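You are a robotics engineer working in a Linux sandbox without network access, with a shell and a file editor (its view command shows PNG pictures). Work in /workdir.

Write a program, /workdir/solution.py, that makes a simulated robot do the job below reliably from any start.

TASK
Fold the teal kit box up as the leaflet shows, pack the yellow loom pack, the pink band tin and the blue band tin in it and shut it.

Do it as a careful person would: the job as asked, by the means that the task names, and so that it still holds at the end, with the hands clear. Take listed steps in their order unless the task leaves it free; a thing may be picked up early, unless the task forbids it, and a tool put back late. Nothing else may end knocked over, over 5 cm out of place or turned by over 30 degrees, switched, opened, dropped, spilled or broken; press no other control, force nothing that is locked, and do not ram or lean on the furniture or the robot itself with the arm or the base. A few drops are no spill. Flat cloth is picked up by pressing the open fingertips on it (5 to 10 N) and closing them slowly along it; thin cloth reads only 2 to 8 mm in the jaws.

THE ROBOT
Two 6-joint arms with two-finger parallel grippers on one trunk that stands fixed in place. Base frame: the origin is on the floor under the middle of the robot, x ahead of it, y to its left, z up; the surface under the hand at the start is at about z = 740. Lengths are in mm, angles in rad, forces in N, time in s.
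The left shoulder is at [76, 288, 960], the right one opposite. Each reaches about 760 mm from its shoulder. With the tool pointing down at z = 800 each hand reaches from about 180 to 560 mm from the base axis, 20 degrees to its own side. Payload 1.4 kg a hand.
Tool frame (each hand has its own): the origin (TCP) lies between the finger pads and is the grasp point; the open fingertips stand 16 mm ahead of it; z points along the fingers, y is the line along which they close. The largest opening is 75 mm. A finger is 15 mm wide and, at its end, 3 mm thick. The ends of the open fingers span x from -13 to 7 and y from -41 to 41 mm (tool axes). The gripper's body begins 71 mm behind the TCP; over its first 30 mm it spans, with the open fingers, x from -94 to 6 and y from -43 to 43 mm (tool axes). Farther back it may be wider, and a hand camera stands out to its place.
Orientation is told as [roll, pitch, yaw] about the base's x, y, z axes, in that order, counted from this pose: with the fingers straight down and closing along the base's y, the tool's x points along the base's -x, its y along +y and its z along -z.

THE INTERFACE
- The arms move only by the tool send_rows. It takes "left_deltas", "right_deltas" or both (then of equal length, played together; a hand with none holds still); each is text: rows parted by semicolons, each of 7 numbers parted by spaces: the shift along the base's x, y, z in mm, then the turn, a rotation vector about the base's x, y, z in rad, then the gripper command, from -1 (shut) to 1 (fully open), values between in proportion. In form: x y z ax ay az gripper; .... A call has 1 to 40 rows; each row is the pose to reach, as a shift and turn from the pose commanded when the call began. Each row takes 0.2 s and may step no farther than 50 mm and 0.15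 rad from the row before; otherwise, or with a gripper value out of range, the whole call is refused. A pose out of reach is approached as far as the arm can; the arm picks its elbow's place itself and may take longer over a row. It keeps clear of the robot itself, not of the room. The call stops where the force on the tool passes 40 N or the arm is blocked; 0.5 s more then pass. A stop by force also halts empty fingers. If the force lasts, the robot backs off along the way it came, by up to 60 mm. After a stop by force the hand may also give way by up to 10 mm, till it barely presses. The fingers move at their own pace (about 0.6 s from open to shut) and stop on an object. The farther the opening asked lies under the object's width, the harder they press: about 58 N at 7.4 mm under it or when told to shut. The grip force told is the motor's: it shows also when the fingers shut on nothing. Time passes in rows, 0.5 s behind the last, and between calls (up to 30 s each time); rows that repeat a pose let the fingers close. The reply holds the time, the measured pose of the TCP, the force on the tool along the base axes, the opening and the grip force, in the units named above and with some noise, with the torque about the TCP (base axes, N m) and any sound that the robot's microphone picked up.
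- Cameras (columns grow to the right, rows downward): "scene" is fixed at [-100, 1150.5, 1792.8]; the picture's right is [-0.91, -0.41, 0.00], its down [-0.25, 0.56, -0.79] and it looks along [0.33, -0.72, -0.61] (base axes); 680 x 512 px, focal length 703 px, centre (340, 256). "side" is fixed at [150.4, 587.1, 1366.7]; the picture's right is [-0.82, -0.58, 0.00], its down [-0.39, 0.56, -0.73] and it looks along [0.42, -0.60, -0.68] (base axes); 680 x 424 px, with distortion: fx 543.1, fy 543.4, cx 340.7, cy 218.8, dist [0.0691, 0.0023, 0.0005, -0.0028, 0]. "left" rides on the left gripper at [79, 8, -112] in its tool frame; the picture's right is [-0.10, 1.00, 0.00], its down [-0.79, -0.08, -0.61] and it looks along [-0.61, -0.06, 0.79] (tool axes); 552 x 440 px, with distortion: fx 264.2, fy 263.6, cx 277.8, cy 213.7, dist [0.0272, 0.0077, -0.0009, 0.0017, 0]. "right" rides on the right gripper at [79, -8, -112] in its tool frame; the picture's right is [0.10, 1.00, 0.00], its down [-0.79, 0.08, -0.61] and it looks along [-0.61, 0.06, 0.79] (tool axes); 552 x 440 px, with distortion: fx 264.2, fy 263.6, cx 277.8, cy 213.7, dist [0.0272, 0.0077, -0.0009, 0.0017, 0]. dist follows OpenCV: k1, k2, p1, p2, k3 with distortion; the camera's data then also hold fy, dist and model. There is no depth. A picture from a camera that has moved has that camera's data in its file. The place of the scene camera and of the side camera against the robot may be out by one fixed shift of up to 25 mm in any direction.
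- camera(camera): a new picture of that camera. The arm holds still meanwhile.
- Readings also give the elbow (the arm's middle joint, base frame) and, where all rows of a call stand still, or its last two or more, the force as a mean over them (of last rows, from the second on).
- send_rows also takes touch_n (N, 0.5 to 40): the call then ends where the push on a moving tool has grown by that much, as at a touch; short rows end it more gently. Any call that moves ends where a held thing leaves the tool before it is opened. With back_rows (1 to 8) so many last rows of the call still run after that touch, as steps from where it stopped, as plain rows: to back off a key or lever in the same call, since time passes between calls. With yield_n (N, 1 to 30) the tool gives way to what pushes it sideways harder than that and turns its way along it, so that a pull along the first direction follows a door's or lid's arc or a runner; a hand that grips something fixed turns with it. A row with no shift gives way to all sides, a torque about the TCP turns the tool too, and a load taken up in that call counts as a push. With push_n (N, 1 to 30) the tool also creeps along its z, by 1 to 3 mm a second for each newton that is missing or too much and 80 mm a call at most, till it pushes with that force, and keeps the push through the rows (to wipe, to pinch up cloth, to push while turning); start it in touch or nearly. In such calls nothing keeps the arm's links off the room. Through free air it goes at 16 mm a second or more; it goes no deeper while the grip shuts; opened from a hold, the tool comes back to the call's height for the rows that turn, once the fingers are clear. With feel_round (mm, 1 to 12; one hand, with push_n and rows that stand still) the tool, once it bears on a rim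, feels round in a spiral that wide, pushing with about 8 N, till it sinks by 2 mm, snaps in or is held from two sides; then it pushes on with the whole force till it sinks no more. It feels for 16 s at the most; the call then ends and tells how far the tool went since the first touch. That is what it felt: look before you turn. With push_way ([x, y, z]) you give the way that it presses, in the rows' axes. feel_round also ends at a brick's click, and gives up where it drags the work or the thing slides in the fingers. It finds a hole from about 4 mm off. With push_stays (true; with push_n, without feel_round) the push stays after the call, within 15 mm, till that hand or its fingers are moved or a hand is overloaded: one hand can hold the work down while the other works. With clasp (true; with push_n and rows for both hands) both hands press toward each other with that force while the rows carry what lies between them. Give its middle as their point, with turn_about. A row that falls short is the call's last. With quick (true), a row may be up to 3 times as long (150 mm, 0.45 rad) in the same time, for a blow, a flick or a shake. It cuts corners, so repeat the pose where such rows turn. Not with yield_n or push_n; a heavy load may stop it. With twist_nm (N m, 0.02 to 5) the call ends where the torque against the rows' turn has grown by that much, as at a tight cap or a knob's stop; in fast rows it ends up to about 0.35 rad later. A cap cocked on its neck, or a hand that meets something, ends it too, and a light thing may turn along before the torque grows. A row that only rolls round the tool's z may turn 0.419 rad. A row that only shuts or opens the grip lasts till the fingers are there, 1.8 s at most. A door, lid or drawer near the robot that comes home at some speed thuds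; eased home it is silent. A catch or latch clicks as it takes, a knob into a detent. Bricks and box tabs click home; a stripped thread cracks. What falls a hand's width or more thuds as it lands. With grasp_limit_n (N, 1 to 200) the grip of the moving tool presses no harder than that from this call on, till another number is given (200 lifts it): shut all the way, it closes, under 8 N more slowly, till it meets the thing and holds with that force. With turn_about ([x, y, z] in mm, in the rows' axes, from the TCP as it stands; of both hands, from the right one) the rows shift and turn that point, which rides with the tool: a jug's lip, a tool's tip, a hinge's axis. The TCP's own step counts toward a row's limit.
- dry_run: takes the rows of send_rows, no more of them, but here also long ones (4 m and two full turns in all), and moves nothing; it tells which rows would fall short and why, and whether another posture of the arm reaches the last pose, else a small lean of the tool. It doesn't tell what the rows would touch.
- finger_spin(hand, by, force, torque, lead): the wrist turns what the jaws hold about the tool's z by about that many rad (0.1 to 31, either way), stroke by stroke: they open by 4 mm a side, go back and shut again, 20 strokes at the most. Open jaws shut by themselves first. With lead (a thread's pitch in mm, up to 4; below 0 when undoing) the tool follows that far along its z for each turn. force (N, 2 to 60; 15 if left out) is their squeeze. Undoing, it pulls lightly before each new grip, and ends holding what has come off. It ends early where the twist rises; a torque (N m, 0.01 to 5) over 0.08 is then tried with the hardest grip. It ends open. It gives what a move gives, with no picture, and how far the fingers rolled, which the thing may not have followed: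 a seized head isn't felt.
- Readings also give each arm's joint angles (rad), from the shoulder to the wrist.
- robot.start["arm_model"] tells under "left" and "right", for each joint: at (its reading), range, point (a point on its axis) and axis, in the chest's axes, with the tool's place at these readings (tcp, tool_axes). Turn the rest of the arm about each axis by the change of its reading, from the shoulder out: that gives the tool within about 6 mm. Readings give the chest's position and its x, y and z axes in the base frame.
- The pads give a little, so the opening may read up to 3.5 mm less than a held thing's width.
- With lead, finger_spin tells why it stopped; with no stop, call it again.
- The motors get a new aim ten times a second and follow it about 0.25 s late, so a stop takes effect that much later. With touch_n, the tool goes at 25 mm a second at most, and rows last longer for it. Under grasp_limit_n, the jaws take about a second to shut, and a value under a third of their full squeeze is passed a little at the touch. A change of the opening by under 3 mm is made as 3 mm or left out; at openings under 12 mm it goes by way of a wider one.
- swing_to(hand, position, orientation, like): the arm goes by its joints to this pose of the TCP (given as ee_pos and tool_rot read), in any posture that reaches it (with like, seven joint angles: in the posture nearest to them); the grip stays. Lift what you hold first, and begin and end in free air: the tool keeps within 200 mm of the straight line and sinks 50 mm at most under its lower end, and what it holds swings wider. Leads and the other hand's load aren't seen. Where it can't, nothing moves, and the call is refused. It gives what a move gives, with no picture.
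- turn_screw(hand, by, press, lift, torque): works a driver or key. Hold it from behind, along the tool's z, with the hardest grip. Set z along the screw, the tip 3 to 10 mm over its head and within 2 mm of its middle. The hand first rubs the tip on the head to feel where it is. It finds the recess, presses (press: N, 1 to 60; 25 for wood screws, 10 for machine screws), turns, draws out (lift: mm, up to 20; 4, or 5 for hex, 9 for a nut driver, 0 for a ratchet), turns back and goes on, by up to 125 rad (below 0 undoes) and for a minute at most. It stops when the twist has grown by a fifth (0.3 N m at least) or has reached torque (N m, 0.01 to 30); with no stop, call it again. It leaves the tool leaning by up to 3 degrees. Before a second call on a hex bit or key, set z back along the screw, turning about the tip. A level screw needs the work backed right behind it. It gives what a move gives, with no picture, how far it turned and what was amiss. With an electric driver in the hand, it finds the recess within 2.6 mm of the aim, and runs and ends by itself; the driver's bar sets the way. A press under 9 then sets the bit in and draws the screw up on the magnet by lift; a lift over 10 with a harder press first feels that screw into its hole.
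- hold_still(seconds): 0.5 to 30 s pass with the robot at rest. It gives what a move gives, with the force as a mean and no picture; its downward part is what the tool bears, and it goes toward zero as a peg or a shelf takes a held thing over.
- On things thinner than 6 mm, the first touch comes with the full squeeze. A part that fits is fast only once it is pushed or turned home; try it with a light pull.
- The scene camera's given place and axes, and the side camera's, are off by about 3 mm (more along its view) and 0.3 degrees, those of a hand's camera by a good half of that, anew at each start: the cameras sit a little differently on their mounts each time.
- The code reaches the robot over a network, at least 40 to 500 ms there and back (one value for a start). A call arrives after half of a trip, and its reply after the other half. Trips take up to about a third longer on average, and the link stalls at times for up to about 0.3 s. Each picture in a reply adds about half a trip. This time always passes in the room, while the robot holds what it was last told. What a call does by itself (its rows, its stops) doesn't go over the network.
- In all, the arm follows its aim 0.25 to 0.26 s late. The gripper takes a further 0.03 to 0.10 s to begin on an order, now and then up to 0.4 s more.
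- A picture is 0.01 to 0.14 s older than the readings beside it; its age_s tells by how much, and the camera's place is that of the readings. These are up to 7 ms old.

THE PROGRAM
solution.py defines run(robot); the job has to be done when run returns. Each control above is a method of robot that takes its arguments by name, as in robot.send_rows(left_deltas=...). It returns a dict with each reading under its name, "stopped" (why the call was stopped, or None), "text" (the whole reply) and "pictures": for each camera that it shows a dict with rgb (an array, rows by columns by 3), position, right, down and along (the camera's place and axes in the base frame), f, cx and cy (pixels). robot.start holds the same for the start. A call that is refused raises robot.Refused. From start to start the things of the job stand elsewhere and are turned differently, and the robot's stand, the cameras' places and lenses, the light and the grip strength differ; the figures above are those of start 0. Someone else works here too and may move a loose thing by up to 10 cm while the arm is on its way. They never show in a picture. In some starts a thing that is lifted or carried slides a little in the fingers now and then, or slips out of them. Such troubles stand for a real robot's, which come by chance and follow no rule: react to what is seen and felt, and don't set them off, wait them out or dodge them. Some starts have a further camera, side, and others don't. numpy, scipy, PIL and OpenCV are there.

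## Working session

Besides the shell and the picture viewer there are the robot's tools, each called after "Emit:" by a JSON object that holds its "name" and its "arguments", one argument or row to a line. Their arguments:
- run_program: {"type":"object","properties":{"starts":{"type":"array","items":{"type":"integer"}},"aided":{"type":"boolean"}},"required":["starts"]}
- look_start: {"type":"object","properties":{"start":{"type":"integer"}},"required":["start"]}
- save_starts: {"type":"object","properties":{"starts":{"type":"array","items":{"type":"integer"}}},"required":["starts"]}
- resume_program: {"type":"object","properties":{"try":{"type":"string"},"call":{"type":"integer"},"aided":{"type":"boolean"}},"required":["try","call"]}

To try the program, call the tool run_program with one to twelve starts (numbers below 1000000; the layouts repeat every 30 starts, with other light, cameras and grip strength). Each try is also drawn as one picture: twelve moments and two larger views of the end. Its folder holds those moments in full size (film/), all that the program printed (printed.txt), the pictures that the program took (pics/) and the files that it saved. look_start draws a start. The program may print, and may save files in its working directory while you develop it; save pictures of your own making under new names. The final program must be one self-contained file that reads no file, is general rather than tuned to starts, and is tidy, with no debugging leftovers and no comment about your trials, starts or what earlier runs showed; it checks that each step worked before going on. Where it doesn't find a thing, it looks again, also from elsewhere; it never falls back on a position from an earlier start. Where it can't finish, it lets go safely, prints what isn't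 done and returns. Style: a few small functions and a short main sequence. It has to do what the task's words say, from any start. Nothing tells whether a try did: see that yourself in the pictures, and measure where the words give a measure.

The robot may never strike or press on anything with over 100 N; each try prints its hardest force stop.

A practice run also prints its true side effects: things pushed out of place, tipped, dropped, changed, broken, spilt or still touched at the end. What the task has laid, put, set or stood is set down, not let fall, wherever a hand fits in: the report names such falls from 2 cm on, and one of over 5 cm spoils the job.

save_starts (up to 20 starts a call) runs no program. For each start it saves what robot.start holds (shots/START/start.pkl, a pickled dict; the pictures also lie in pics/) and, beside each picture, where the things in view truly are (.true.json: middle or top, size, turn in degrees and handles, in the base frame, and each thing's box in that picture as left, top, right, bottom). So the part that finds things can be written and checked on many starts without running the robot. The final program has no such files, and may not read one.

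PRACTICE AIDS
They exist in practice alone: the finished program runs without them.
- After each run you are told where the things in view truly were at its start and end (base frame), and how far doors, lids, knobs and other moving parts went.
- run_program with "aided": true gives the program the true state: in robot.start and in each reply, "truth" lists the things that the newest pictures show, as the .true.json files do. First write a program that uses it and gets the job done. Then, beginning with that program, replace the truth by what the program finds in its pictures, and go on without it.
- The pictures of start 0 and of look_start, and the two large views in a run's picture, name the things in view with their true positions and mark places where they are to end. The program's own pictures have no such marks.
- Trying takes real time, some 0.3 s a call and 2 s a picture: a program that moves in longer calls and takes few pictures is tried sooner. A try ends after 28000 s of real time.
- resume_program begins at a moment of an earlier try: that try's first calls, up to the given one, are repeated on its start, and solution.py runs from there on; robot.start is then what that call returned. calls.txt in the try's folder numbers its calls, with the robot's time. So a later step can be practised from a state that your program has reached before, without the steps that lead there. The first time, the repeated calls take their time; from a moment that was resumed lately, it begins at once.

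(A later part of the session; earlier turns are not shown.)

```bash
cd /workdir && ls && wc -l src/*.py && cat src/g_lid.py && cat src/y_main.py
```

```text
bak
dev
pics
runs
shots
solution.py
src
start0
  348 src/a_core.py
  188 src/b_see.py
   98 src/c_survey.py
  140 src/d_hands.py
  125 src/e_walls.py
   93 src/f_sides.py
  108 src/g_lid.py
  144 src/h_goods.py
  147 src/y_main.py
 1391 total


# ---------------------------------------------------------------- the lid

def lid_frame(lid):
    """z runs up the lid from its crease, y out of its outer face; at 0 it is upright, at 90 shut."""
    return shift(0, 51, 50.75) @ rx(lid)


def tuck_frame(lid, tuck):
    return lid_frame(lid) @ shift(0, 0, 99.6) @ rx(tuck)


def turn_wing(rig, side):
    """Pinches a wing that stands out and turns it forward."""
    def held(angle):
        return shift(77.2, 51) @ rz(-angle) @ hand(26, 0, 112, 90, np.interp(angle, (0, 135), (30, 20)))

    start = held(rig.folds.get(("wing", side), 0))
    rig.move(side, (back(start, 70), 45, FREE), start, (start, 0), step=20, wait=2)
    if not 0.5 < rig.arms[side].opening < 3:
        raise Trouble("a wing is not between the fingers")
    rig.move(side, *map(held, (20, 45, 70, 90, 115, 135, 115, 90, 72)), (held(72), 30), back(held(72), 60))
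    rig.folds["wing", side] = 70


def crease_wing(rig, side):
    """Squeezes a wing against the lid, from where it springs back to square."""
    def jaws(x, width, ahead=25):
        return hand(77.2 + x, 51 - ahead + width / 2, 105, 90, 45), width

    rig.move(side, (*jaws(75, 45), FREE), step=25, wait=0)
    rig.move(side, jaws(25, 45), jaws(-22, 45))
    rig.move(side, jaws(-22, 3, 3.5), step=6, wait=2)
    caught = rig.arms[side].opening > 3.9
    rig.move(side, jaws(-22, 45), jaws(25, 45), jaws(75, 45), wait=0)
    rig.folds["wing", side] = 92 if caught else 20
    if not caught:
        raise Trouble("the finger passed by a wing")


def fold_tuck(rig):
    """Pinches the tuck flap and turns it while it leads the lid back, where that stays open."""
    def held(lid, tuck):
        return tuck_frame(lid, tuck) @ hand(42, 0, 24, 90, 20)

    rig.move(RIGHT, (shift(110) @ held(0, 28), 70, FREE), held(0, 28), (held(0, 28), 0), step=20, wait=2)
    if not 0.5 < rig.arms[RIGHT].opening < 3:
        raise Trouble("the tuck flap is not between the fingers")
    rig.move(RIGHT, *[held(-90 * share, 28 + 112 * share) for share in np.linspace(0, 1, 8)[1:]])
    rig.move(RIGHT, held(-75, 117), held(-60, 95), held(-45, 72), (held(-45, 72), 30), back(held(-45, 72), 50))
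    rig.folds["tuck"] = 70


def behind_lid(lid, width, lean, depth=22, push=FREE, out=42):
    """The right hand astride the lid's end, its rear fingertip on the lid so far under the tuck flap's crease."""
    tip = lid_frame(lid) @ shift(32, 1, 99.6) @ rx(max(lean - lid, 0)) @ shift(0, 0, -depth)
    return shift(*tip[:3, 3]) @ rx(lean) @ hand(0, -width / 2, 0, 90, out), width, push


def squeezing(lid, tuck, push=FREE):
    """The fingertips hold the lid and the tuck flap at these angles."""
    half = (180 - tuck) / 2
    return behind_lid(lid, 47 * sin(half) + 1.5, min(lid - half, 42), 21, push)


def catch_tuck(rig):
    """Pushes the lid forward from where it rests and takes it and the tuck flap between the fingertips.
    The flap is bent before it can meet the hand that holds the box."""
    rest = np.clip(rig.folds["lid"], -48, 20 if rig.holder else 52)

    def push(lid, along=0):
        return rx(lid)[:3, :3] @ (0, -np.interp(lid - rest, (0, 25, 65), (0, 1.4, 2.2)), -along)

    def pushing(lid, width=70):
        lean, depth, out = (np.interp(lid, (-44, -15, 20, 52), values)
                            for values in ((13, 8, -29, -5), (9, 14, 11, 18), (29, 32, 42, 42)))
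        return behind_lid(lid, width, lean, depth, push(lid), out)

    start = shift(0, np.interp(rest, (-44, 0, 52), (18, 12, 6))) @ pushing(rest)[0]
    rig.move(RIGHT, (shift(110, 0, 45) @ start, 70, FREE), back(start, 50), start, step=20)
    lid = max(rest, 20)
    rig.move(RIGHT, *map(pushing, np.linspace(rest, lid, 7)))
    rig.move(RIGHT, pushing(lid, 38), step=6, wait=2)
    for least, tuck, along in ((22, 95, 2), (28, 115, 3), (35, 135, 3)):
        lid = max(rest, least)
        rig.move(RIGHT, squeezing(lid, tuck, push(lid, along if rig.holder else 1)), step=6, wait=2)
    if rig.arms[RIGHT].opening > 25:
        raise Trouble("the tuck flap stands edgewise between the fingers")
    return lid


def shut_lid(rig):
    """Leads the tuck flap behind the front wall and presses the lid home.
    The push is steep, since the box is no longer held and would slide."""
    rest, down = rig.folds["lid"], np.array([0, 0, -1.0])
    lid = catch_tuck(rig)
    force = np.interp(rest, (0, 50), (3.2, 1.5))
    rig.move(RIGHT, squeezing(lid, 135, force * (down + (0, -0.25, 0))), wait=0)
    let_go(rig)
    rig.move(RIGHT, squeezing(55, 135, force * down), step=8)
    rig.move(RIGHT, squeezing(66, 135, 3 * down), squeezing(74, 128, 3 * down), step=8, wait=2)
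    rig.move(RIGHT, behind_lid(76, 46, 18, 22, 3 * down),
             *[behind_lid(lid, 52, 12, 22, force * down) for lid, force in ((79, 3), (84, 3), (90, 4), (90, 10))], step=6)
    rig.folds.update(lid=88, tuck=102)
    if rig.tip(RIGHT)[2, 3] - rig.aim(RIGHT)[2, 3] > 8:
        raise Trouble("the lid does not go down")
    rig.move(RIGHT, *[behind_lid(lid, 52, 12) for lid in (90, 80, 60)], shift(z=40) @ behind_lid(60, 52, 12)[0], wait=0)


# ---------------------------------------------------------------- the job

def check(rig, side, fold, least, most=180):
    stand_aside(rig, -side)
    look(rig, side, fold)
    if not least < rig.folds[fold] < most:
        raise Trouble(f"the {fold} stands at {rig.folds[fold]:.0f} degrees")


def packing_spot(rig):
    """Near enough for the right hand to pack the box, and clear of the goods."""
    y = np.clip(rig.goods_edge + 165, 60, 120)
    return spot(np.interp(y, (90, 120), (375, 355)), y, 4)


def bend_back_wall(rig):
    if rig.folds.get("back", 0) < 22:
        x, y = rig.box[:2, 3]
        home = np.clip(rig.goods_edge + 275, 80, 240)
        bring(rig, spot(max(min(x - 8, 325), x - 85), np.clip(y + 20, 0, max(home, 180)), 9))
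        start_back_wall(rig, spot(max(385, x - 31), home, 3 + (home - 60) * 0.04))
    check(rig, LEFT, "back", 22)


def bend_front_wall(rig):
    if rig.folds.get("front", 0) < 13:
        start_front_wall(rig)
    check(rig, LEFT, "front", 13)


def stand_back_wall(rig):
    if rig.folds["back"] < 80:
        fold_back_wall(rig)
    check(rig, LEFT, "back", 80)


def make_side(rig, side):
    if side == RIGHT and not rig.holder:
        raise_front_wall(rig)
    hold(rig, -side)
    if side == LEFT:
        carry(rig, spot(390, max(packing_spot(rig)[1, 3], 90), 0))
    look(rig, side)
    if rig.folds.get(("outer", side), 0) < 15:
        fold_back_ear(rig, side)
        fold_front_ear(rig, side)
    roll_side(rig, side)
    lock_side(rig, side)


def fold_wing(rig, side):
    hold(rig, -side)
    if side == RIGHT:
        carry(rig, packing_spot(rig))
    if rig.folds.get(("wing", side), 0) < 30:
        turn_wing(rig, side)
    crease_wing(rig, side)


def open_lid(rig):
    if rig.folds.get("lid", 0) > -30:
        hold(rig, LEFT)
        fold_tuck(rig)
    let_go(rig)
    check(rig, RIGHT, "lid", -90, -30)


def pack(rig, name):
    if not rig.load:
        look(rig, RIGHT)
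        if name in rig.lifted and lies_in_box(rig, name):
            return
        take(rig, name)
    put(rig, name)
    if not lies_in_box(rig, name):
        raise Trouble(f"the {name} is not seen in the box")


def close(rig):
    if rig.folds["lid"] < 20:
        # The holding hand lies low, so that the tuck flap's corner passes it.
        hold(rig, LEFT, hand(48, -51, 41, 90, 59))
        carry(rig, spot(388, rig.box[1, 3], 0))
    if rig.folds["lid"] < 76:
        look(rig, RIGHT)
        rig.move(RIGHT, hand(*READY), step=30, wait=0)
        shut_lid(rig)
    check(rig, LEFT, "lid", 76)


# Each step: what it does, its function with its arguments, and the folds to measure after a trouble.
STEPS = [
    ("find the flat box", survey, (), ()),
    ("draw it clear of the goods", free_blank, (), ()),
    ("bend the back wall", bend_back_wall, (), ("back",)),
    ("bend the front wall", bend_front_wall, (), ("front",)),
    ("stand the back wall up", stand_back_wall, (), ("back",)),
    ("fold and lock the right side", make_side, (RIGHT,), (("outer", RIGHT),)),
    ("fold and lock the left side", make_side, (LEFT,), (("outer", LEFT),)),
    ("fold the lid's left wing", fold_wing, (LEFT,), ()),
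    ("fold the lid's right wing", fold_wing, (RIGHT,), ()),
    ("fold the tuck flap", open_lid, (), ("lid",)),
    *((f"pack the {name}", pack, (name,), ()) for name in GOODS),
    ("shut the lid", close, (), ("lid",))]


def achieve(rig, title, step, arguments, loose):
    """Does a step; after a trouble it draws back, looks and tries again. Tells whether it worked."""
    for attempt in range(4):
        try:
            if attempt:
                withdraw(rig)
                if rig.folds.get(("inner", RIGHT)) == 90:
                    let_go(rig)
                look(rig, RIGHT if rig.holder else LEFT, *loose)
                withdraw(rig)
            step(rig, *arguments)
            return True
        except (Trouble, rig.robot.Refused) as trouble:
            print(f"Trying to {title}: {trouble}")
            if DEBUG is not None: print('   at', *[f'{t.name}:{t.lineno}' for t in __import__('traceback').extract_tb(trouble.__traceback__) if '/src/' in t.filename and 'a_core' not in t.filename][1:])
    return False


def finish(rig):
    """Sets down what is still carried, lets go of the box and takes the hands clear."""
    withdraw(rig)
    if rig.load:
        grip = grip_on(rig, rig.load, rig.places[rig.load])
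        rig.move(RIGHT, shift(z=60) @ grip, step=25)
        set_down(rig, grip)
    let_go(rig)
    stand_aside(rig, LEFT, RIGHT)


def run(robot):
    rig = Rig(robot)
    for number, step in enumerate(STEPS):
        if not achieve(rig, *step):
            print("Not done:", "; ".join(title for title, *_ in STEPS[number:]))
            break
    try:
        finish(rig)
    except (Trouble, robot.Refused) as trouble:
        print(f"The hands may not be clear: {trouble}")
```

```bash
cd /workdir && cat src/a_core.py src/d_hands.py && cat solution.py && cat dev/h.py && cat dev/cl.sh dev/last.sh
```

```text
"""Folds the teal kit box, packs the loom pack and the two tins in it and shuts it.

Lengths are in mm and angles in degrees, except for joint angles and rotation vectors (rad).
The box frame lies under the middle of the box's floor: x to the right, y toward the lid, z up.
Hand poses are those of the point between the fingertips, written for the right hand in the box
frame; for the left hand they are mirrored.
"""
import re

import cv2
import numpy as np
from numpy.linalg import inv, norm
from scipy.ndimage import map_coordinates
from scipy.optimize import least_squares
from scipy.spatial.transform import Rotation

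LEFT, RIGHT = -1, 1
NAME = {LEFT: "left", RIGHT: "right"}
TABLE = 740.0
CARD = 1.5
FREE = (0, 0, 0)


class Trouble(Exception):
    """A step did not work."""


# ---------------------------------------------------------------- poses

def pose(turn=(0, 0, 0), at=(0, 0, 0)):
    matrix = np.eye(4)
    matrix[:3, :3] = cv2.Rodrigues(np.array(turn, float))[0]
    matrix[:3, 3] = at
    return matrix


def shift(x=0, y=0, z=0):
    return pose(at=(x, y, z))


def rx(angle):
    return pose((np.radians(angle), 0, 0))


def ry(angle):
    return pose((0, np.radians(angle), 0))


def rz(angle):
    return pose((0, 0, np.radians(angle)))


def sin(angle):
    return np.sin(np.radians(angle))


def cos(angle):
    return np.cos(np.radians(angle))


def heading(frame):
    return np.degrees(np.arctan2(frame[1, 0], frame[0, 0]))


def apply(frame, points):
    return np.asarray(points) @ frame[:3, :3].T + frame[:3, 3]


def difference(a, b):
    """The shift and the rotation vector that lead from pose a to pose b."""
    return b[:3, 3] - a[:3, 3], Rotation.from_matrix(b[:3, :3] @ a[:3, :3].T).as_rotvec()


def blend(a, b, share):
    way, turn = difference(a, b)
    return shift(*(a[:3, 3] + way * share)) @ pose(turn * share) @ shift(*-a[:3, 3]) @ a


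def steps(a, b, longest, widest):
    way, turn = difference(a, b)
    return int(max(norm(way) / longest, norm(turn) / widest)) + 1


def hand(x=0, y=0, z=0, yaw=0, out=0, front=0):
    """A hand pose. At yaw 0 the camera is in front and the fingers close along x; at 90 it is
    on the outer side. The hand's body leans outward by `out` and to the front by `front`."""
    return shift(x, y, z) @ ry(out) @ rx(front) @ rz(yaw + 90) @ ry(180)


def back(target, distance):
    """The same pose, drawn back along the fingers."""
    return target @ shift(0, 0, -distance)


def mirrored(side, target):
    return np.diag([side, 1, 1, 1.0]) @ target @ np.diag([1, side, 1, 1.0])


TIP = shift(0, 0, 16)


# ---------------------------------------------------------------- the arms

class Arm:
    """One arm's kinematics, its calibration and what it was last told."""

    JOINTS = [0, 1, 3, 4, 5, 6]
    STIFFNESS = np.array([80, 80, 80, 10, 10, 10.0])
    FRICTION = np.array([0.18, 0.42, 0.35, 0.055, 0.048, 0.042])
    FARTHEST = 110  # with its command much farther off than this, the arm counts as blocked
    # How far joint zeros, the arm's base and its camera's mount may lie from their stated places.
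    SPREAD = np.r_[np.radians([1.5, 1, 1, 4, 3, 3, 0.6, 0.9, 3]), 30, 30, 6, np.radians([0.2] * 3), [1.3] * 3]

    def __init__(self, side, start):
        self.side, self.name = side, NAME[side]
        model, chest = start["arm_model"][self.name], np.array(start["chest position"])
        self.home, self.range, points, axes = (np.array(model[key])[self.JOINTS]
                                               for key in ("at", "range", "point", "axis"))
        self.points, self.axes = points + chest, axes / norm(axes, axis=1)[:, None]
        self.tool = pose(Rotation.from_matrix(np.array(model["tool_axes"]).T).as_rotvec(), model["tcp"] + chest)
        self.error, self.sightings = np.zeros(18), []
        self.drift, self.told, self.adrift = np.zeros(6), 75.0, False
        self.read(start)
        self.rest(self.reading)

    def chain(self, q):
        """The TCP's pose at joint angles q, and each joint's place and axis."""
        frame, points, axes = np.eye(4), [], []
        for point, axis, angle in zip(self.points, self.axes, q - self.home):
            points.append(apply(frame, point))
            axes.append(frame[:3, :3] @ axis)
            joint = pose(axis * angle)
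            joint[:3, 3] = point - joint[:3, :3] @ point
            frame = frame @ joint
        return frame @ self.tool, np.array(points), np.array(axes)

    def solve(self, target, q):
        """Joint angles near q for a TCP pose, and by how much they miss it."""
        for _ in range(40):
            tcp, points, axes = self.chain(q)
            way, turn = difference(tcp, target)
            miss = np.r_[way, 200 * turn]
            if norm(miss) < 0.03:
                break
            jacobian = np.hstack([np.cross(axes, tcp[:3, 3] - points), 200 * axes]).T
            change = np.linalg.solve(jacobian.T @ jacobian + 25 * np.eye(6), jacobian.T @ miss)
            q = q + change * min(1, 0.4 / np.abs(change).max())
        return q, norm(miss)

    def base(self, error=None):
        error = self.error if error is None else error
        return shift(350, 0, TABLE) @ pose(error[6:9], error[9:12]) @ shift(-350, 0, -TABLE)

    def tcp(self, q, error=None):
        """Where the TCP truly is when the joints read q."""
        error = self.error if error is None else error
        return self.base(error) @ self.chain(q + error[:6])[0]

    def tip(self):
        return self.tcp(self.q) @ TIP

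    def reach(self, tip, q, margin=0.01):
        """Joint readings near q that bring the fingertips to a pose, or None."""
        q, miss = self.solve(inv(self.base()) @ tip @ inv(TIP), q + self.error[:6])
        q = q - self.error[:6]
        inside = np.all(q > self.range[:, 0] + margin) and np.all(q < self.range[:, 1] - margin)
        return q if miss < 1 and inside else None

    def levers(self, q):
        """Joint torques per newton at the fingertips."""
        tcp, points, axes = self.chain(q)
        return np.cross(axes, (tcp @ TIP)[:3, 3] - points) / 1000

    def lag(self, q, push):
        """How far the soft joints must be told beyond q to rest there and push so hard."""
        return (self.levers(q) @ push + self.drift * self.FRICTION) / self.STIFFNESS

    def plan(self, tip, push):
        """Works out the TCP pose to command for the next row."""
        q = self.reach(tip, self.goal)
        if q is None:
            raise Trouble(f"the {self.name} hand cannot reach far enough")
        self.drift = np.clip(self.drift + (q - self.goal) / 0.003, -1, 1)
        self.goal, self.aim, self.push = q, tip, push
        tcp = self.chain(q)[0]
        for _ in range(3):
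            self.planned = self.chain(q + self.lag(q, push))[0]
            push = push * min(1, self.FARTHEST / norm(difference(tcp, self.planned)[0] + 1e-6))

    def words(self, command, width):
        """A row as the robot takes it."""
        return " ".join(f"{v:.4f}" for v in np.r_[(*difference(self.command, command), width / 37.5 - 1)])

    def read(self, reply):
        turn = Rotation.from_euler("xyz", reply[self.name + "_tool_rot"]).as_rotvec()
        self.reading = pose(turn, reply[self.name + "_ee_pos"]) @ ry(180)
        self.q = self.solve(self.reading, np.array(reply[self.name + "_joint angles"])[self.JOINTS])[0]
        self.opening = reply[self.name + "_grip_width"]

    def rest(self, command):
        """Drops what was planned: the next move starts from where the hand is."""
        self.command = self.planned = command
        self.goal, self.aim, self.push, self.width = self.q, self.tip(), np.zeros(3), self.told

    def learn(self, mount, camera):
        """Refits the calibration with one more true pose of the hand's camera; returns the worst misfit."""
        self.sightings.append((self.q, mount, camera))

        def misfit(scaled):
            error, parts = scaled * self.SPREAD, [scaled]
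            for q, mount, camera in self.sightings:
                to_tip = inv(mount) @ TIP
                way, turn = difference(self.camera(q, mount, error) @ to_tip, camera @ to_tip)
                parts += [way, 220 * turn]
            return np.concatenate(parts)

        fit = least_squares(misfit, self.error / self.SPREAD, loss="soft_l1", f_scale=2, max_nfev=8)
        self.correct(fit.x * self.SPREAD)
        return np.abs(fit.fun[18:]).max()

    def correct(self, error):
        self.error = error
        self.aim = self.tcp(self.goal) @ TIP

    def camera(self, q, mount, error=None):
        error = self.error if error is None else error
        return self.tcp(q, error) @ mount @ pose(error[12:15], error[15:])


def leg(arms, goals, step):
    """The rows that lead the arms to their goals: in each, a TCP command and an opening for each arm."""
    goals = dict(zip(arms, goals))
    count = max(max(steps(arm.aim, target, step, 0.1), int(abs(width - arm.width) / 13) + 1, int(norm(push - arm.push) / 2.6) + 1)
                for arm, (target, width, push) in goals.items())
    for left in range(count, 0, -1):
        for arm, (target, width, push) in goals.items():
            arm.width += (width - arm.width) / left
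            arm.plan(blend(arm.aim, target, 1 / left), arm.push + (push - arm.push) / left)
        yield {arm: (arm.planned, arm.width) for arm in arms}


def spaced(rows):
    """The same rows, with more put in where a step would be longer than the robot allows."""
    last, fine = {arm: arm.command for arm in rows[0]}, []
    for row in rows:
        parts = max(steps(last[arm], command, 48, 0.145) for arm, (command, _) in row.items())
        fine += [{arm: (blend(last[arm], command, part / parts), width) for arm, (command, width) in row.items()}
                 for part in range(1, parts + 1)]
        last = {arm: command for arm, (command, _) in row.items()}
    return fine


class Rig:
    """The robot, and what is known of the job: the box's pose and folds, the hand that holds it,
    the sounds heard, the places of the goods and which of them the right hand carries."""

    def __init__(self, robot):
        self.robot = robot
        self.arms = {side: Arm(side, robot.start) for side in NAME}
        self.box, self.folds = np.eye(4), {}
        self.holder, self.heard = None, ""
        self.places, self.load, self.lifted, self.goods_edge = {}, None, set(), 0

    def aim(self, side):
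        return mirrored(side, inv(self.box) @ self.arms[side].aim)

    def tip(self, side):
        return mirrored(side, inv(self.box) @ self.arms[side].tip())

    def move(self, side, *keys, step=12, wait=1, **options):
        """Leads a hand through keys: each a pose, or (pose, opening) or (pose, opening, push)."""
        self.together({side: keys}, step, wait, **options)

    def together(self, keys, step=12, wait=1, **options):
        """The same for one or both hands; they arrive at their keys at the same time."""
        arms = [self.arms[side] for side in keys]
        try:
            rows = [row for goals in zip(*keys.values()) for row in leg(arms, map(self.goal, arms, goals), step)]
            rows += rows[-1:] * wait
            while rows:
                rows = self.send(spaced(rows), options)
        except Trouble:
            for arm in arms:
                arm.rest(arm.command)
            raise

    def goal(self, arm, key):
        """A key's pose, opening and push in the base frame; what it leaves out stays as it is."""
        target, width, push = (*key, None)[:3] if isinstance(key, tuple) else (key, None, None)
        return (self.box @ mirrored(arm.side, target), arm.width if width is None else min(width, 75),
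                arm.push if push is None else self.box[:3, :3] @ np.multiply(push, (arm.side, 1, 1)))

    def send(self, rows, options):
        """Plays as many rows as one call takes; returns those that are left."""
        deltas = {arm.name + "_deltas": ";".join(arm.words(*row[arm]) for row in rows[:40]) for arm in rows[0]}
        if "fall short" in self.robot.dry_run(**deltas)["text"]:
            raise Trouble("a move would fall short")
        reply = self.robot.send_rows(**deltas, **options)
        self.heard += reply["text"]
        stop = re.search(r"row (\d+)", reply["stopped"] or "")
        played = min(int(stop[1]) if stop else 40, len(rows))
        for arm, order in rows[played - 1].items():
            arm.command, arm.told = order
        orders = {arm: (arm.command, arm.told) for arm in self.arms.values()}
        for arm in orders:
            before = arm.reading
            arm.read(reply)
            if reply["stopped"]:
                arm.command, arm.adrift = arm.reading if arm in rows[0] else before, True
        if not reply["stopped"]:
            return rows[played:]
        # Card that slides out from between open fingers ends a call too; the move then simply goes on.
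        if any(f"({arm.name} hand): the held thing left" in reply["stopped"] and arm.told > 2 for arm in rows[0]):
            return [{**orders, **row} for row in rows[played - 1:]]
        for arm in orders:
            arm.rest(arm.command)
        raise Trouble(reply["stopped"])

    def anchor(self, side):
        """After a stop the commanded pose is only roughly known: this sets it anew, in free air."""
        arm = self.arms[side]
        if arm.adrift:
            turn = Rotation.from_matrix((arm.command @ ry(180))[:3, :3]).as_euler("xyz")
            arm.read(self.robot.swing_to(hand=arm.name, position=arm.command[:3, 3].tolist(), orientation=turn.tolist(),
                                         like=np.insert(arm.q, 2, 0).tolist()))
            arm.adrift = False

    def grasp(self, side, force=200):
        """Shuts the fingers with no more than that force; returns the opening."""
        self.move(side, (self.aim(side), 0), wait=3, grasp_limit_n=force)
        for _ in range(4):
            before = self.arms[side].opening
            self.move(side, self.aim(side), wait=0)
            if before - self.arms[side].opening < 0.5:
                break
        return self.arms[side].opening

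    def view(self, camera):
        """A new picture of a hand's camera (given by its side) or of a fixed one (by name)."""
        name = NAME.get(camera, camera)
        if camera in NAME:
            self.anchor(camera)
        view = View(self.robot.camera(camera=name)["pictures"][name])
        if camera in NAME:
            arm = self.arms[camera]
            view.mount = inv(arm.reading) @ view.pose
            view.pose = arm.camera(arm.q, view.mount)
        return view


# ---------------------------------------------------------------- holding and moving the box

READY = (190, -25, 110, 50, 25, 12)


def lowest(target, width=0):
    """How far the lowest corner of the fingertips lies under the point between them."""
    return -min((target[:3, :3] @ (x, y, 0))[2] for x in (-5, 6) for y in (-3 - width / 2, 3 + width / 2))


def on_card(target, width=0):
< truncated lines 362-394 >
...  for side in sides:
        way, off = ends[side][:3, 3] - starts[side][:3, 3], rig.tip(side)[:3, 3] - starts[side][:3, 3]
        off, push = shift(*off[:2]), force * (0.36 * way / max(norm(way), 5) - (0, 0, 1))
        keys[side] = [(off @ starts[side], None, push), off @ ends[side]]
    rig.together(keys, step=12)
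    rig.box = goal
    for side in sides:
        rig.arms[side].aim = rig.arms[side].tip()
    lift_off(rig, *sides)


def free_blank(rig):
    """The goods' board may lie on the blank's flap: holds the board and draws the blank away from it."""
    find_goods(rig, *GOODS)
    first, middle, last = sorted((place[:2, 3] for place in rig.places.values()), key=lambda at: at[1])
    across = (last - first)[::-1] * (48, -48) / norm(last - first)
    beside = min((at + way for at in (first, middle, last) for way in (across, -across)),
                 key=lambda at: at[1] + 2 * max(abs(at[0] - 385), 65))

    for _ in range(3):
        gap = apply(rig.box, SAMPLES[:, 0])[:, 1].min() - last[1]
        if gap > 72:
            rig.goods_edge = last[1]
            return stand_aside(rig, RIGHT)
        press(rig, inv(rig.box) @ spot(*beside) @ hand(z=BOARD + 3, front=15), 0, 2.5)
        drag(rig, shift(0, 92 - gap) @ rig.box, [LEFT], 17)
        lift_off(rig, RIGHT)
        look(rig, LEFT)
    raise Trouble("the flat box did not come free of the board")


def bring(rig, goal):
    """Drags the blank till it is seen to lie near the goal."""
    for _ in range(3):
        if steps(rig.box, goal, 20, 0.1) == 1:
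            break
        drag(rig, goal)
        look(rig, LEFT)


def clamp(rig, side, grip):
    """Shuts the fingers on the front wall and presses the box on the table."""
    rig.move(side, (grip, 0), (grip, None, FREE), wait=2)
    if not 0.5 < rig.arms[side].opening < 3:
        raise Trouble("the front wall is not between the fingers")
    rig.move(side, (grip, None, (0, 0, -15)))
    rig.holder = side


def let_go(rig):
    side, rig.holder = rig.holder, None
    if side:
        aim = rig.aim(side)
        rig.move(side, (aim, None, FREE), (aim, rig.arms[side].opening + 18), aim, back(aim, 55), hand(*READY), step=20, wait=0)


def hold(rig, side, grip=hand(47, -51, 38, 90, 48)):
    """Takes the box by its upright front wall."""
    if rig.holder != side:
        let_go(rig)
        rig.move(-side, hand(*READY), step=30, wait=0)
        look(rig, side)
        rig.move(side, (back(shift(z=40) @ grip, 30), 30, FREE), back(grip, 35), grip, step=20, wait=0)
        clamp(rig, side, grip)


def carry(rig, goal, *helpers):
    """Moves the held box just clear of the table."""
    keys = {}
    for side in (rig.holder, *helpers):
        grip = rig.aim(side)
        moved = seen_from(rig, side, goal) @ grip
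        keys[side] = [(grip, None, FREE), shift(z=3) @ grip, shift(z=3) @ moved, moved,
                      (moved, None, (0, 0, -15 * (side == rig.holder)))]
    rig.together(keys, wait=2)
    rig.box = goal


def withdraw(rig):
    """After a trouble: the holding hand presses the box down again, the others draw back."""
    if rig.holder and rig.arms[rig.holder].opening < 0.5:
        rig.holder = None
    if rig.load and rig.arms[RIGHT].opening < GOODS[rig.load][3] - 8:
        rig.load = None
    for side, arm in rig.arms.items():
        aim = rig.aim(side)
        if side == rig.holder:
            rig.move(side, (shift(z=37 - aim[2, 3]) @ aim, 0, (0, 0, -15)))
        elif aim[2, 3] < 160:
            width = 0 if side == RIGHT and rig.load else arm.opening + 18
            rig.move(side, (aim, width, FREE), aim, back(aim, 20), shift(z=max(85 - aim[2, 3], 20)) @ back(aim, 45), wait=0)
    for side in NAME:
        if side != rig.holder:
            rig.move(side, hand(*READY), step=25, wait=0)
            stand_aside(rig, side)
import sys;sys.path.insert(0,'/workdir/dev')
from h import *
AFTER.update(shut_lid='scene')
WATCH.update(shut_lid='scene',catch_tuck='scene')
lib.DEBUG=not FAKE
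@main
def run(robot):
    g=begin(robot,[(113,512,32),(113,500,33),(113,504,42),(113,497,39),(113,488,31),(113,481,37),(113,490,38)])
    for a in g.arms.values(): a.adrift=True
    g.folds.update(back=90,lid=-45);go(g,13)
"""development harness: logging, saved states, kinematic fake"""
import pickle,glob,os,sys,atexit,traceback
import lib
from lib import *
import boxm,body,util,kin
SH={'front':'fw','back':'bw','lid':'l','tuck':'tf'}
for s,c in((-1,'l'),(1,'r')): SH.update({(n,s):c+k for n,k in(('front ear','fe'),('back ear','be'),('wing','lw'),('outer','ow'),('top','wt'),('inner','iw'))})
LONG={v:k for k,v in SH.items()}
class Proxy:
    def __init__(s,robot): s.r=robot;s.start=robot.start;s.Refused=robot.Refused;s.n=0;s.truth={};s.A={};s.note(robot.start)
    def note(s,r):
        s.A={}
        for t in r.get('truth') or []:
            s.truth[t['name']]=t
            if 'now' in t: s.A[''.join(w[0] for w in t['name'][13:].split())]=t['now']
    def __getattr__(s,k):
        def f(**a):
            r=getattr(s.r,k)(**a)
            if k=='dry_run':
                s.n+=1
                if 'fall short' in r['text']: print('   ! dry',r['text'][:250])
                return r
            s.n+=1;s.last=r
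            if k=='camera': s.note(r)
            else:
                odd=[l for l in r['text'].split('\n') if l.strip() and not l.startswith(('left_','right_','chest','clock','left joints','right joints','stops so far'))]
                if odd: print('   !',s.n,' / '.join(odd)[:220])
            return r
        return f
def save(g):
    if not FAKE: pickle.dump(({k:v for k,v in vars(g).items() if k!='robot'},g.robot.n,g.robot.truth),open(f'st{g.robot.n}.pkl','wb'))
FAKE=bool(os.environ.get('FAKE'))
WATCH={}
class Dev(Rig):
    def together(g,*a,**k):
        save(g);Rig.together(g,*a,**k);save(g)
        f=sys._getframe(1)
        while 'a_core' in f.f_code.co_filename: f=f.f_back
        if not FAKE and f.f_code.co_name in WATCH:
            for s in a[0]: say(g,s,f'{f.f_code.co_name}:{f.f_lineno}')
            if WATCH[f.f_code.co_name]: see(g,*[list(a[0])[0] if c=='own' else c for c in WATCH[f.f_code.co_name].split()])
    def view(g,c):
        save(g);v=Rig.view(g,c);save(g)
        if not FAKE and c in NAME: pickle.dump((v.pose,g.box,g.folds,g.robot.last.get('truth'),g.robot.last['pictures'],getattr(g,'world',None)),open(f'v{g.robot.n}.pkl','wb'))
        return v
def load(state):
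    return pickle.load(open(glob.glob(f'/workdir/runs/{state[0]:03d}*'+(f'start{state[2]}' if len(state)>2 else ''))[0]+f'/st{state[1]}.pkl','rb'))
def begin(robot,state=None):
    p=Proxy(robot)
    if isinstance(state,list): state=min(state,key=lambda st:abs(st[2]%30-robot.n) if FAKE else sum(norm(a.reading[:3,3]-robot.start[a.name+'_ee_pos']) for a in load(st)[0]['arms'].values()))
    if state: g=Dev.__new__(Dev);d,p.n,p.truth=load(state);vars(g).update(d);g.robot=p;[vars(a).setdefault('adrift',False) for a in g.arms.values()]
    else: g=Dev(p)
    if FAKE: robot.attach(g,state)
    return g
def felt(g,s):
    a=g.arms[s];e=(a.solve(a.command,a.q)[0]-a.q)*a.STIFFNESS-a.drift*a.FRICTION;SG=np.array([.4,.6,.7,.06,.06,.05])
    return g.box[:3,:3].T@np.linalg.lstsq(a.levers(a.q)/SG[:,None],e/SG,rcond=None)[0]*(s,1,1)
def say(g,s,msg=''):
    if not FAKE: print(f'[{g.robot.n}]',msg,NAME[s][0],'aim',g.aim(s)[:3,3],'at',g.tip(s)[:3,3],'F',felt(g,s),'w',g.arms[s].opening)
def true_box(g):
    B=util.boxT(g.robot.truth['teal kit box']);B[2,3]-=1;return B
def anchor(g): g.world=g.box@inv(true_box(g))
def report(g,only=None):
    if FAKE: return
    if 'teal kit box' not in g.robot.truth: return print()
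    T=inv(g.box)@getattr(g,'world',np.eye(4))@true_box(g)
    print(f'[{g.robot.n}] box',T[:3,3].round(),round(heading(T)),'tilt',g.robot.truth['teal kit box']['tilt'],' '.join(f'{k}={v:.0f}' for k,v in sorted(g.robot.A.items()) if abs(v)>2.5 and (only is None or k in only.split())))
def see(g,*cs,only=None):
    A={}
    if FAKE: return
    for c in cs or ('side',): g.view(c);A.update(g.robot.A)
    g.robot.A=A;report(g,only)
class Fake:
    class Refused(Exception): pass
    def __init__(s,n):
        n%=30;s.start=util.start(n);s.n=n;s.t=0;s.start['truth']=list(util.truth(n).values());s.g=None
        s.mount={k:inv(kin.read(s.start,k))@View(s.start['pictures'][k]).pose for k in NAME.values()}
        s.K={k:kin.Kin(s.start['arm_model'][k]) for k in NAME.values()};s.worst={}
    def attach(s,g,state):
        _truth['g']=g;s.g=g;s.T={a.name:a.command for a in g.arms.values()};s.q={a.name:a.q for a in g.arms.values()};s.w={a.name:a.width for a in g.arms.values()}
        lib.Arm.lag=lambda *a:0;lib.Arm.learn=lambda a,*b:a.sightings.append(0) or 0
        for a in g.arms.values(): s.T[a.name]=a.command=a.planned=a.chain(a.goal)[0];s.q[a.name]=a.goal
    def out(s):
        o=dict(stopped=None,text='clock '+os.environ.get('CLICK','click'))
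        for h in NAME.values():
            j=np.zeros(7);j[kin.JI]=s.q[h]
            o.update({h+'_ee_pos':s.T[h][:3,3],h+'_tool_rot':Rotation.from_matrix(s.T[h][:3,:3]@kin.R0).as_euler('xyz'),h+'_joint angles':j,h+'_grip_width':max(s.w[h],5.7 if any(f.name in('roll_side','crease_wing','shut_lid') for f in traceback.extract_stack()) else 1.2)})
        return o
    def send_rows(s,**k):
        g=s.g;R={h:np.array([r.split() for r in k[h+'_deltas'].split(';')],float) for h in NAME.values() if h+'_deltas' in k};C=dict(s.T);m=[999]*5;hit={}
        for i in range(len(next(iter(R.values())))):
            s.t+=.2
            for h in R:
                r=R[h][i];T=pose(r[3:6])@C[h];T[:3,3]=C[h][:3,3]+r[:3];a=g.arms[LEFT if h=='left' else RIGHT]
                assert steps(T,s.T[h],50,.15)==1 and abs(r[6])<=1
                s.T[h]=T;s.q[h]=a.solve(T,s.q[h])[0];s.w[h]=(r[6]+1)*37.5;m[3]=min(m[3],np.degrees(s.K[h].margin(s.q[h]).min()))
                if os.environ.get('HIT'):
                    for kk,d in boxm.near(inv(g.box)@a.tcp(s.q[h]),s.w[h],-a.side,{SH[n]:v for n,v in g.folds.items()},('floor',)).items():
                        if kk[1][0]!='f' or os.environ['HIT']=='2': hit[(h[0],)+kk]=min(hit.get((h[0],)+kk,99),d)
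            S=[body.spheres(s.K[a.name],s.q[a.name]+a.error[:6],s.w[a.name],-a.side) for a in g.arms.values()]
            m[:3]=np.minimum(m[:3],[body.gap(*S),min(map(body.beam,S)),min((a[22:,2]-a[22:,3]).min() for a in S)-740])
            m[4]=min(m[4],body.gap(S[0][48:],S[1]),body.gap(S[0],S[1][50:]))
        s.t+=.7;f=sys._getframe()
        while f and not(f.f_code.co_filename.endswith('.py') and ('/src/' in f.f_code.co_filename and 'a_core' not in f.f_code.co_filename or 'solution' in f.f_code.co_filename or '/tmp/' in f.f_code.co_filename)): f=f.f_back
        where=f'{f.f_code.co_name}:{f.f_lineno}'
        bad=' '.join(f'{n}{v:.0f}' for n,v,l in zip(('arms','beam','table','joint','wrist'),m,(28,33,8,4,68)) if v<l)+''.join(f" {'/'.join(k)}:{d:.0f}" for k,d in hit.items())
        k_=where+'lr'[list(R)[0]=='right']
        if bad and bad not in s.worst.get(k_,''): s.worst[k_]=(s.worst.get(k_,'')+' '+bad).strip()
        return s.out()
    def camera(s,camera):
        g=s.g;p=dict(s.start['pictures'][camera]);v=View(p)
        if camera in s.T:
            a=g.arms[LEFT if camera=='left' else RIGHT];T=s.T[camera]@s.mount[camera];p.update(position=T[:3,3],right=T[:3,0],down=T[:3,1],along=T[:3,2]);v.pose=a.camera(s.q[camera],s.mount[camera])
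        im=np.full(p['rgb'].shape,200,np.uint8);at=v.project(placed(g.box@panel_frames(g.folds),OWNER,SAMPLES[:,0]))
        for i in range(len(PANELS)): cv2.fillPoly(im,[np.int32(at[OWNER==i]*8)],(30,110,115),shift=3)
        p['rgb']=cv2.GaussianBlur(im,(0,0),.7);return dict(pictures={camera:p},text='')
    def swing_to(s,**k): return s.out()
    def hold_still(s,seconds): return s.out()
    def dry_run(s,**k): return dict(text='')
def loc(g,s,*loose):
    n=look(g,s,*[LONG[k] for k in loose])
    if not FAKE: print('locate',n,{k:round(g.folds[LONG[k]]) for k in loose});report(g)
def ymin(g):
    return np.clip(max(t['centre'][1] for k,t in g.robot.truth.items() if k.endswith(('tin','pack')) and not k.startswith('goal'))+272,80,240)
AFTER={};OPT={}
POST=dict(start_back_wall={'back':37},start_front_wall={'front':19},fold_back_wall={'back':88},fold_tuck={'lid':-44},shut_lid={'lid':90})
def _wrap(n):
    f=getattr(lib,n)
    def w(g,*a,**k):
        if not FAKE and n in AFTER: print(f'[{g.robot.n}] >',n,*[x for x in a if isinstance(x,(int,str))])
        r=f(g,*a,**k)
        if not FAKE and n=='locate': print('',{SH[x]:round(g.folds.get(x,0)) for x in a[1:]},end=' ');report(g)
        if not FAKE and n=='look' and hasattr(g,'world') and OPT.get('truthfix'):
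            T=g.world@true_box(g);T=spot(T[0,3],T[1,3],heading(T)+90)
            if steps(T,g.box,6,.06)>1: print('   TRUTHFIX');g.box=T
        if not FAKE and AFTER.get(n): see(g,*AFTER[n].split())
        if FAKE: g.folds.update(POST.get(n,{}))
        if not FAKE: save(g)
        return r
    setattr(lib,n,w);globals()[n]=w
for _n,_f in list(vars(lib).items()):
    if type(_f).__name__=='function' and _f.__code__.co_varnames[:1]==('rig',) and _n not in ('seen_from','grip_on','packing_spot'): _wrap(_n)
if FAKE:
    _truth={}
    def _find(v,k,support=7): t=_truth[k];return shift(*t['centre'][:2],747)@rz(t['yaw']+90) if support>2 else _truth['g'].box
    lib.find_thing=_find
    lib.Rig.grasp=lambda g,s,f:(g.move(s,(g.aim(s),36)),36)[1]
    _init=Fake.__init__
    def _i(s,n): _init(s,n);_truth.update(util.truth(n))
    Fake.__init__=_i

def main(f):
    """prints go to log.txt; only lines printed with out() and the result reach the reply"""
    def run(robot):
        if FAKE: return f(robot)
        import time
        sys.stdout=open('log.txt','w',buffering=1)
        try: f(robot);e=OPT.get('end','finished')
        except Exception as x:
            traceback.print_exc(file=sys.stdout)
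            e=f'{type(x).__name__} {x} '+' '.join(f'{t.name}:{t.lineno}' for t in traceback.extract_tb(x.__traceback__) if ('/src/' in t.filename and 'a_core' not in t.filename) or 'solution' in t.filename)
        sys.stdout.close();sys.stdout=sys.__stdout__;print(e,*[l.strip()[:150] for l in open('log.txt') if l.startswith(('Trying','   at'))],sep='\n')
    return run

def once(g,i):
    """one attempt only"""
    st=STEPS[i];getattr(lib,st[1].__name__)(g,*st[2])
def go(g,first=0,last=99):
    for i,st in enumerate(STEPS):
        if not first<=i<=last: continue
        if not FAKE: print(f'[{g.robot.n}] #{i}')
        if not achieve(g,*st): print('Not done:',st[0]);OPT['end']='NOT DONE '+st[0];break
        if i==0 and not FAKE and 'teal kit box' in g.robot.truth: anchor(g)
    if last==99: finish(g)
sh dev/last.sh ${1:-3000} | sed -E 's/ (llw|rlw|lwt|liw|rwt|riw|bw)=[0-9]+//g; s/catch_tuck://g; s/ r aim \[ 32/ [/g'
d=$(ls -d runs/* | tail -1); echo $d; python3 dev/lg.py $(basename $d | cut -d_ -f1) | sed -E 's/ +/ /g; s/shut_lid://g; s/\. / /g' | cut -c1-${1:-2400}
```

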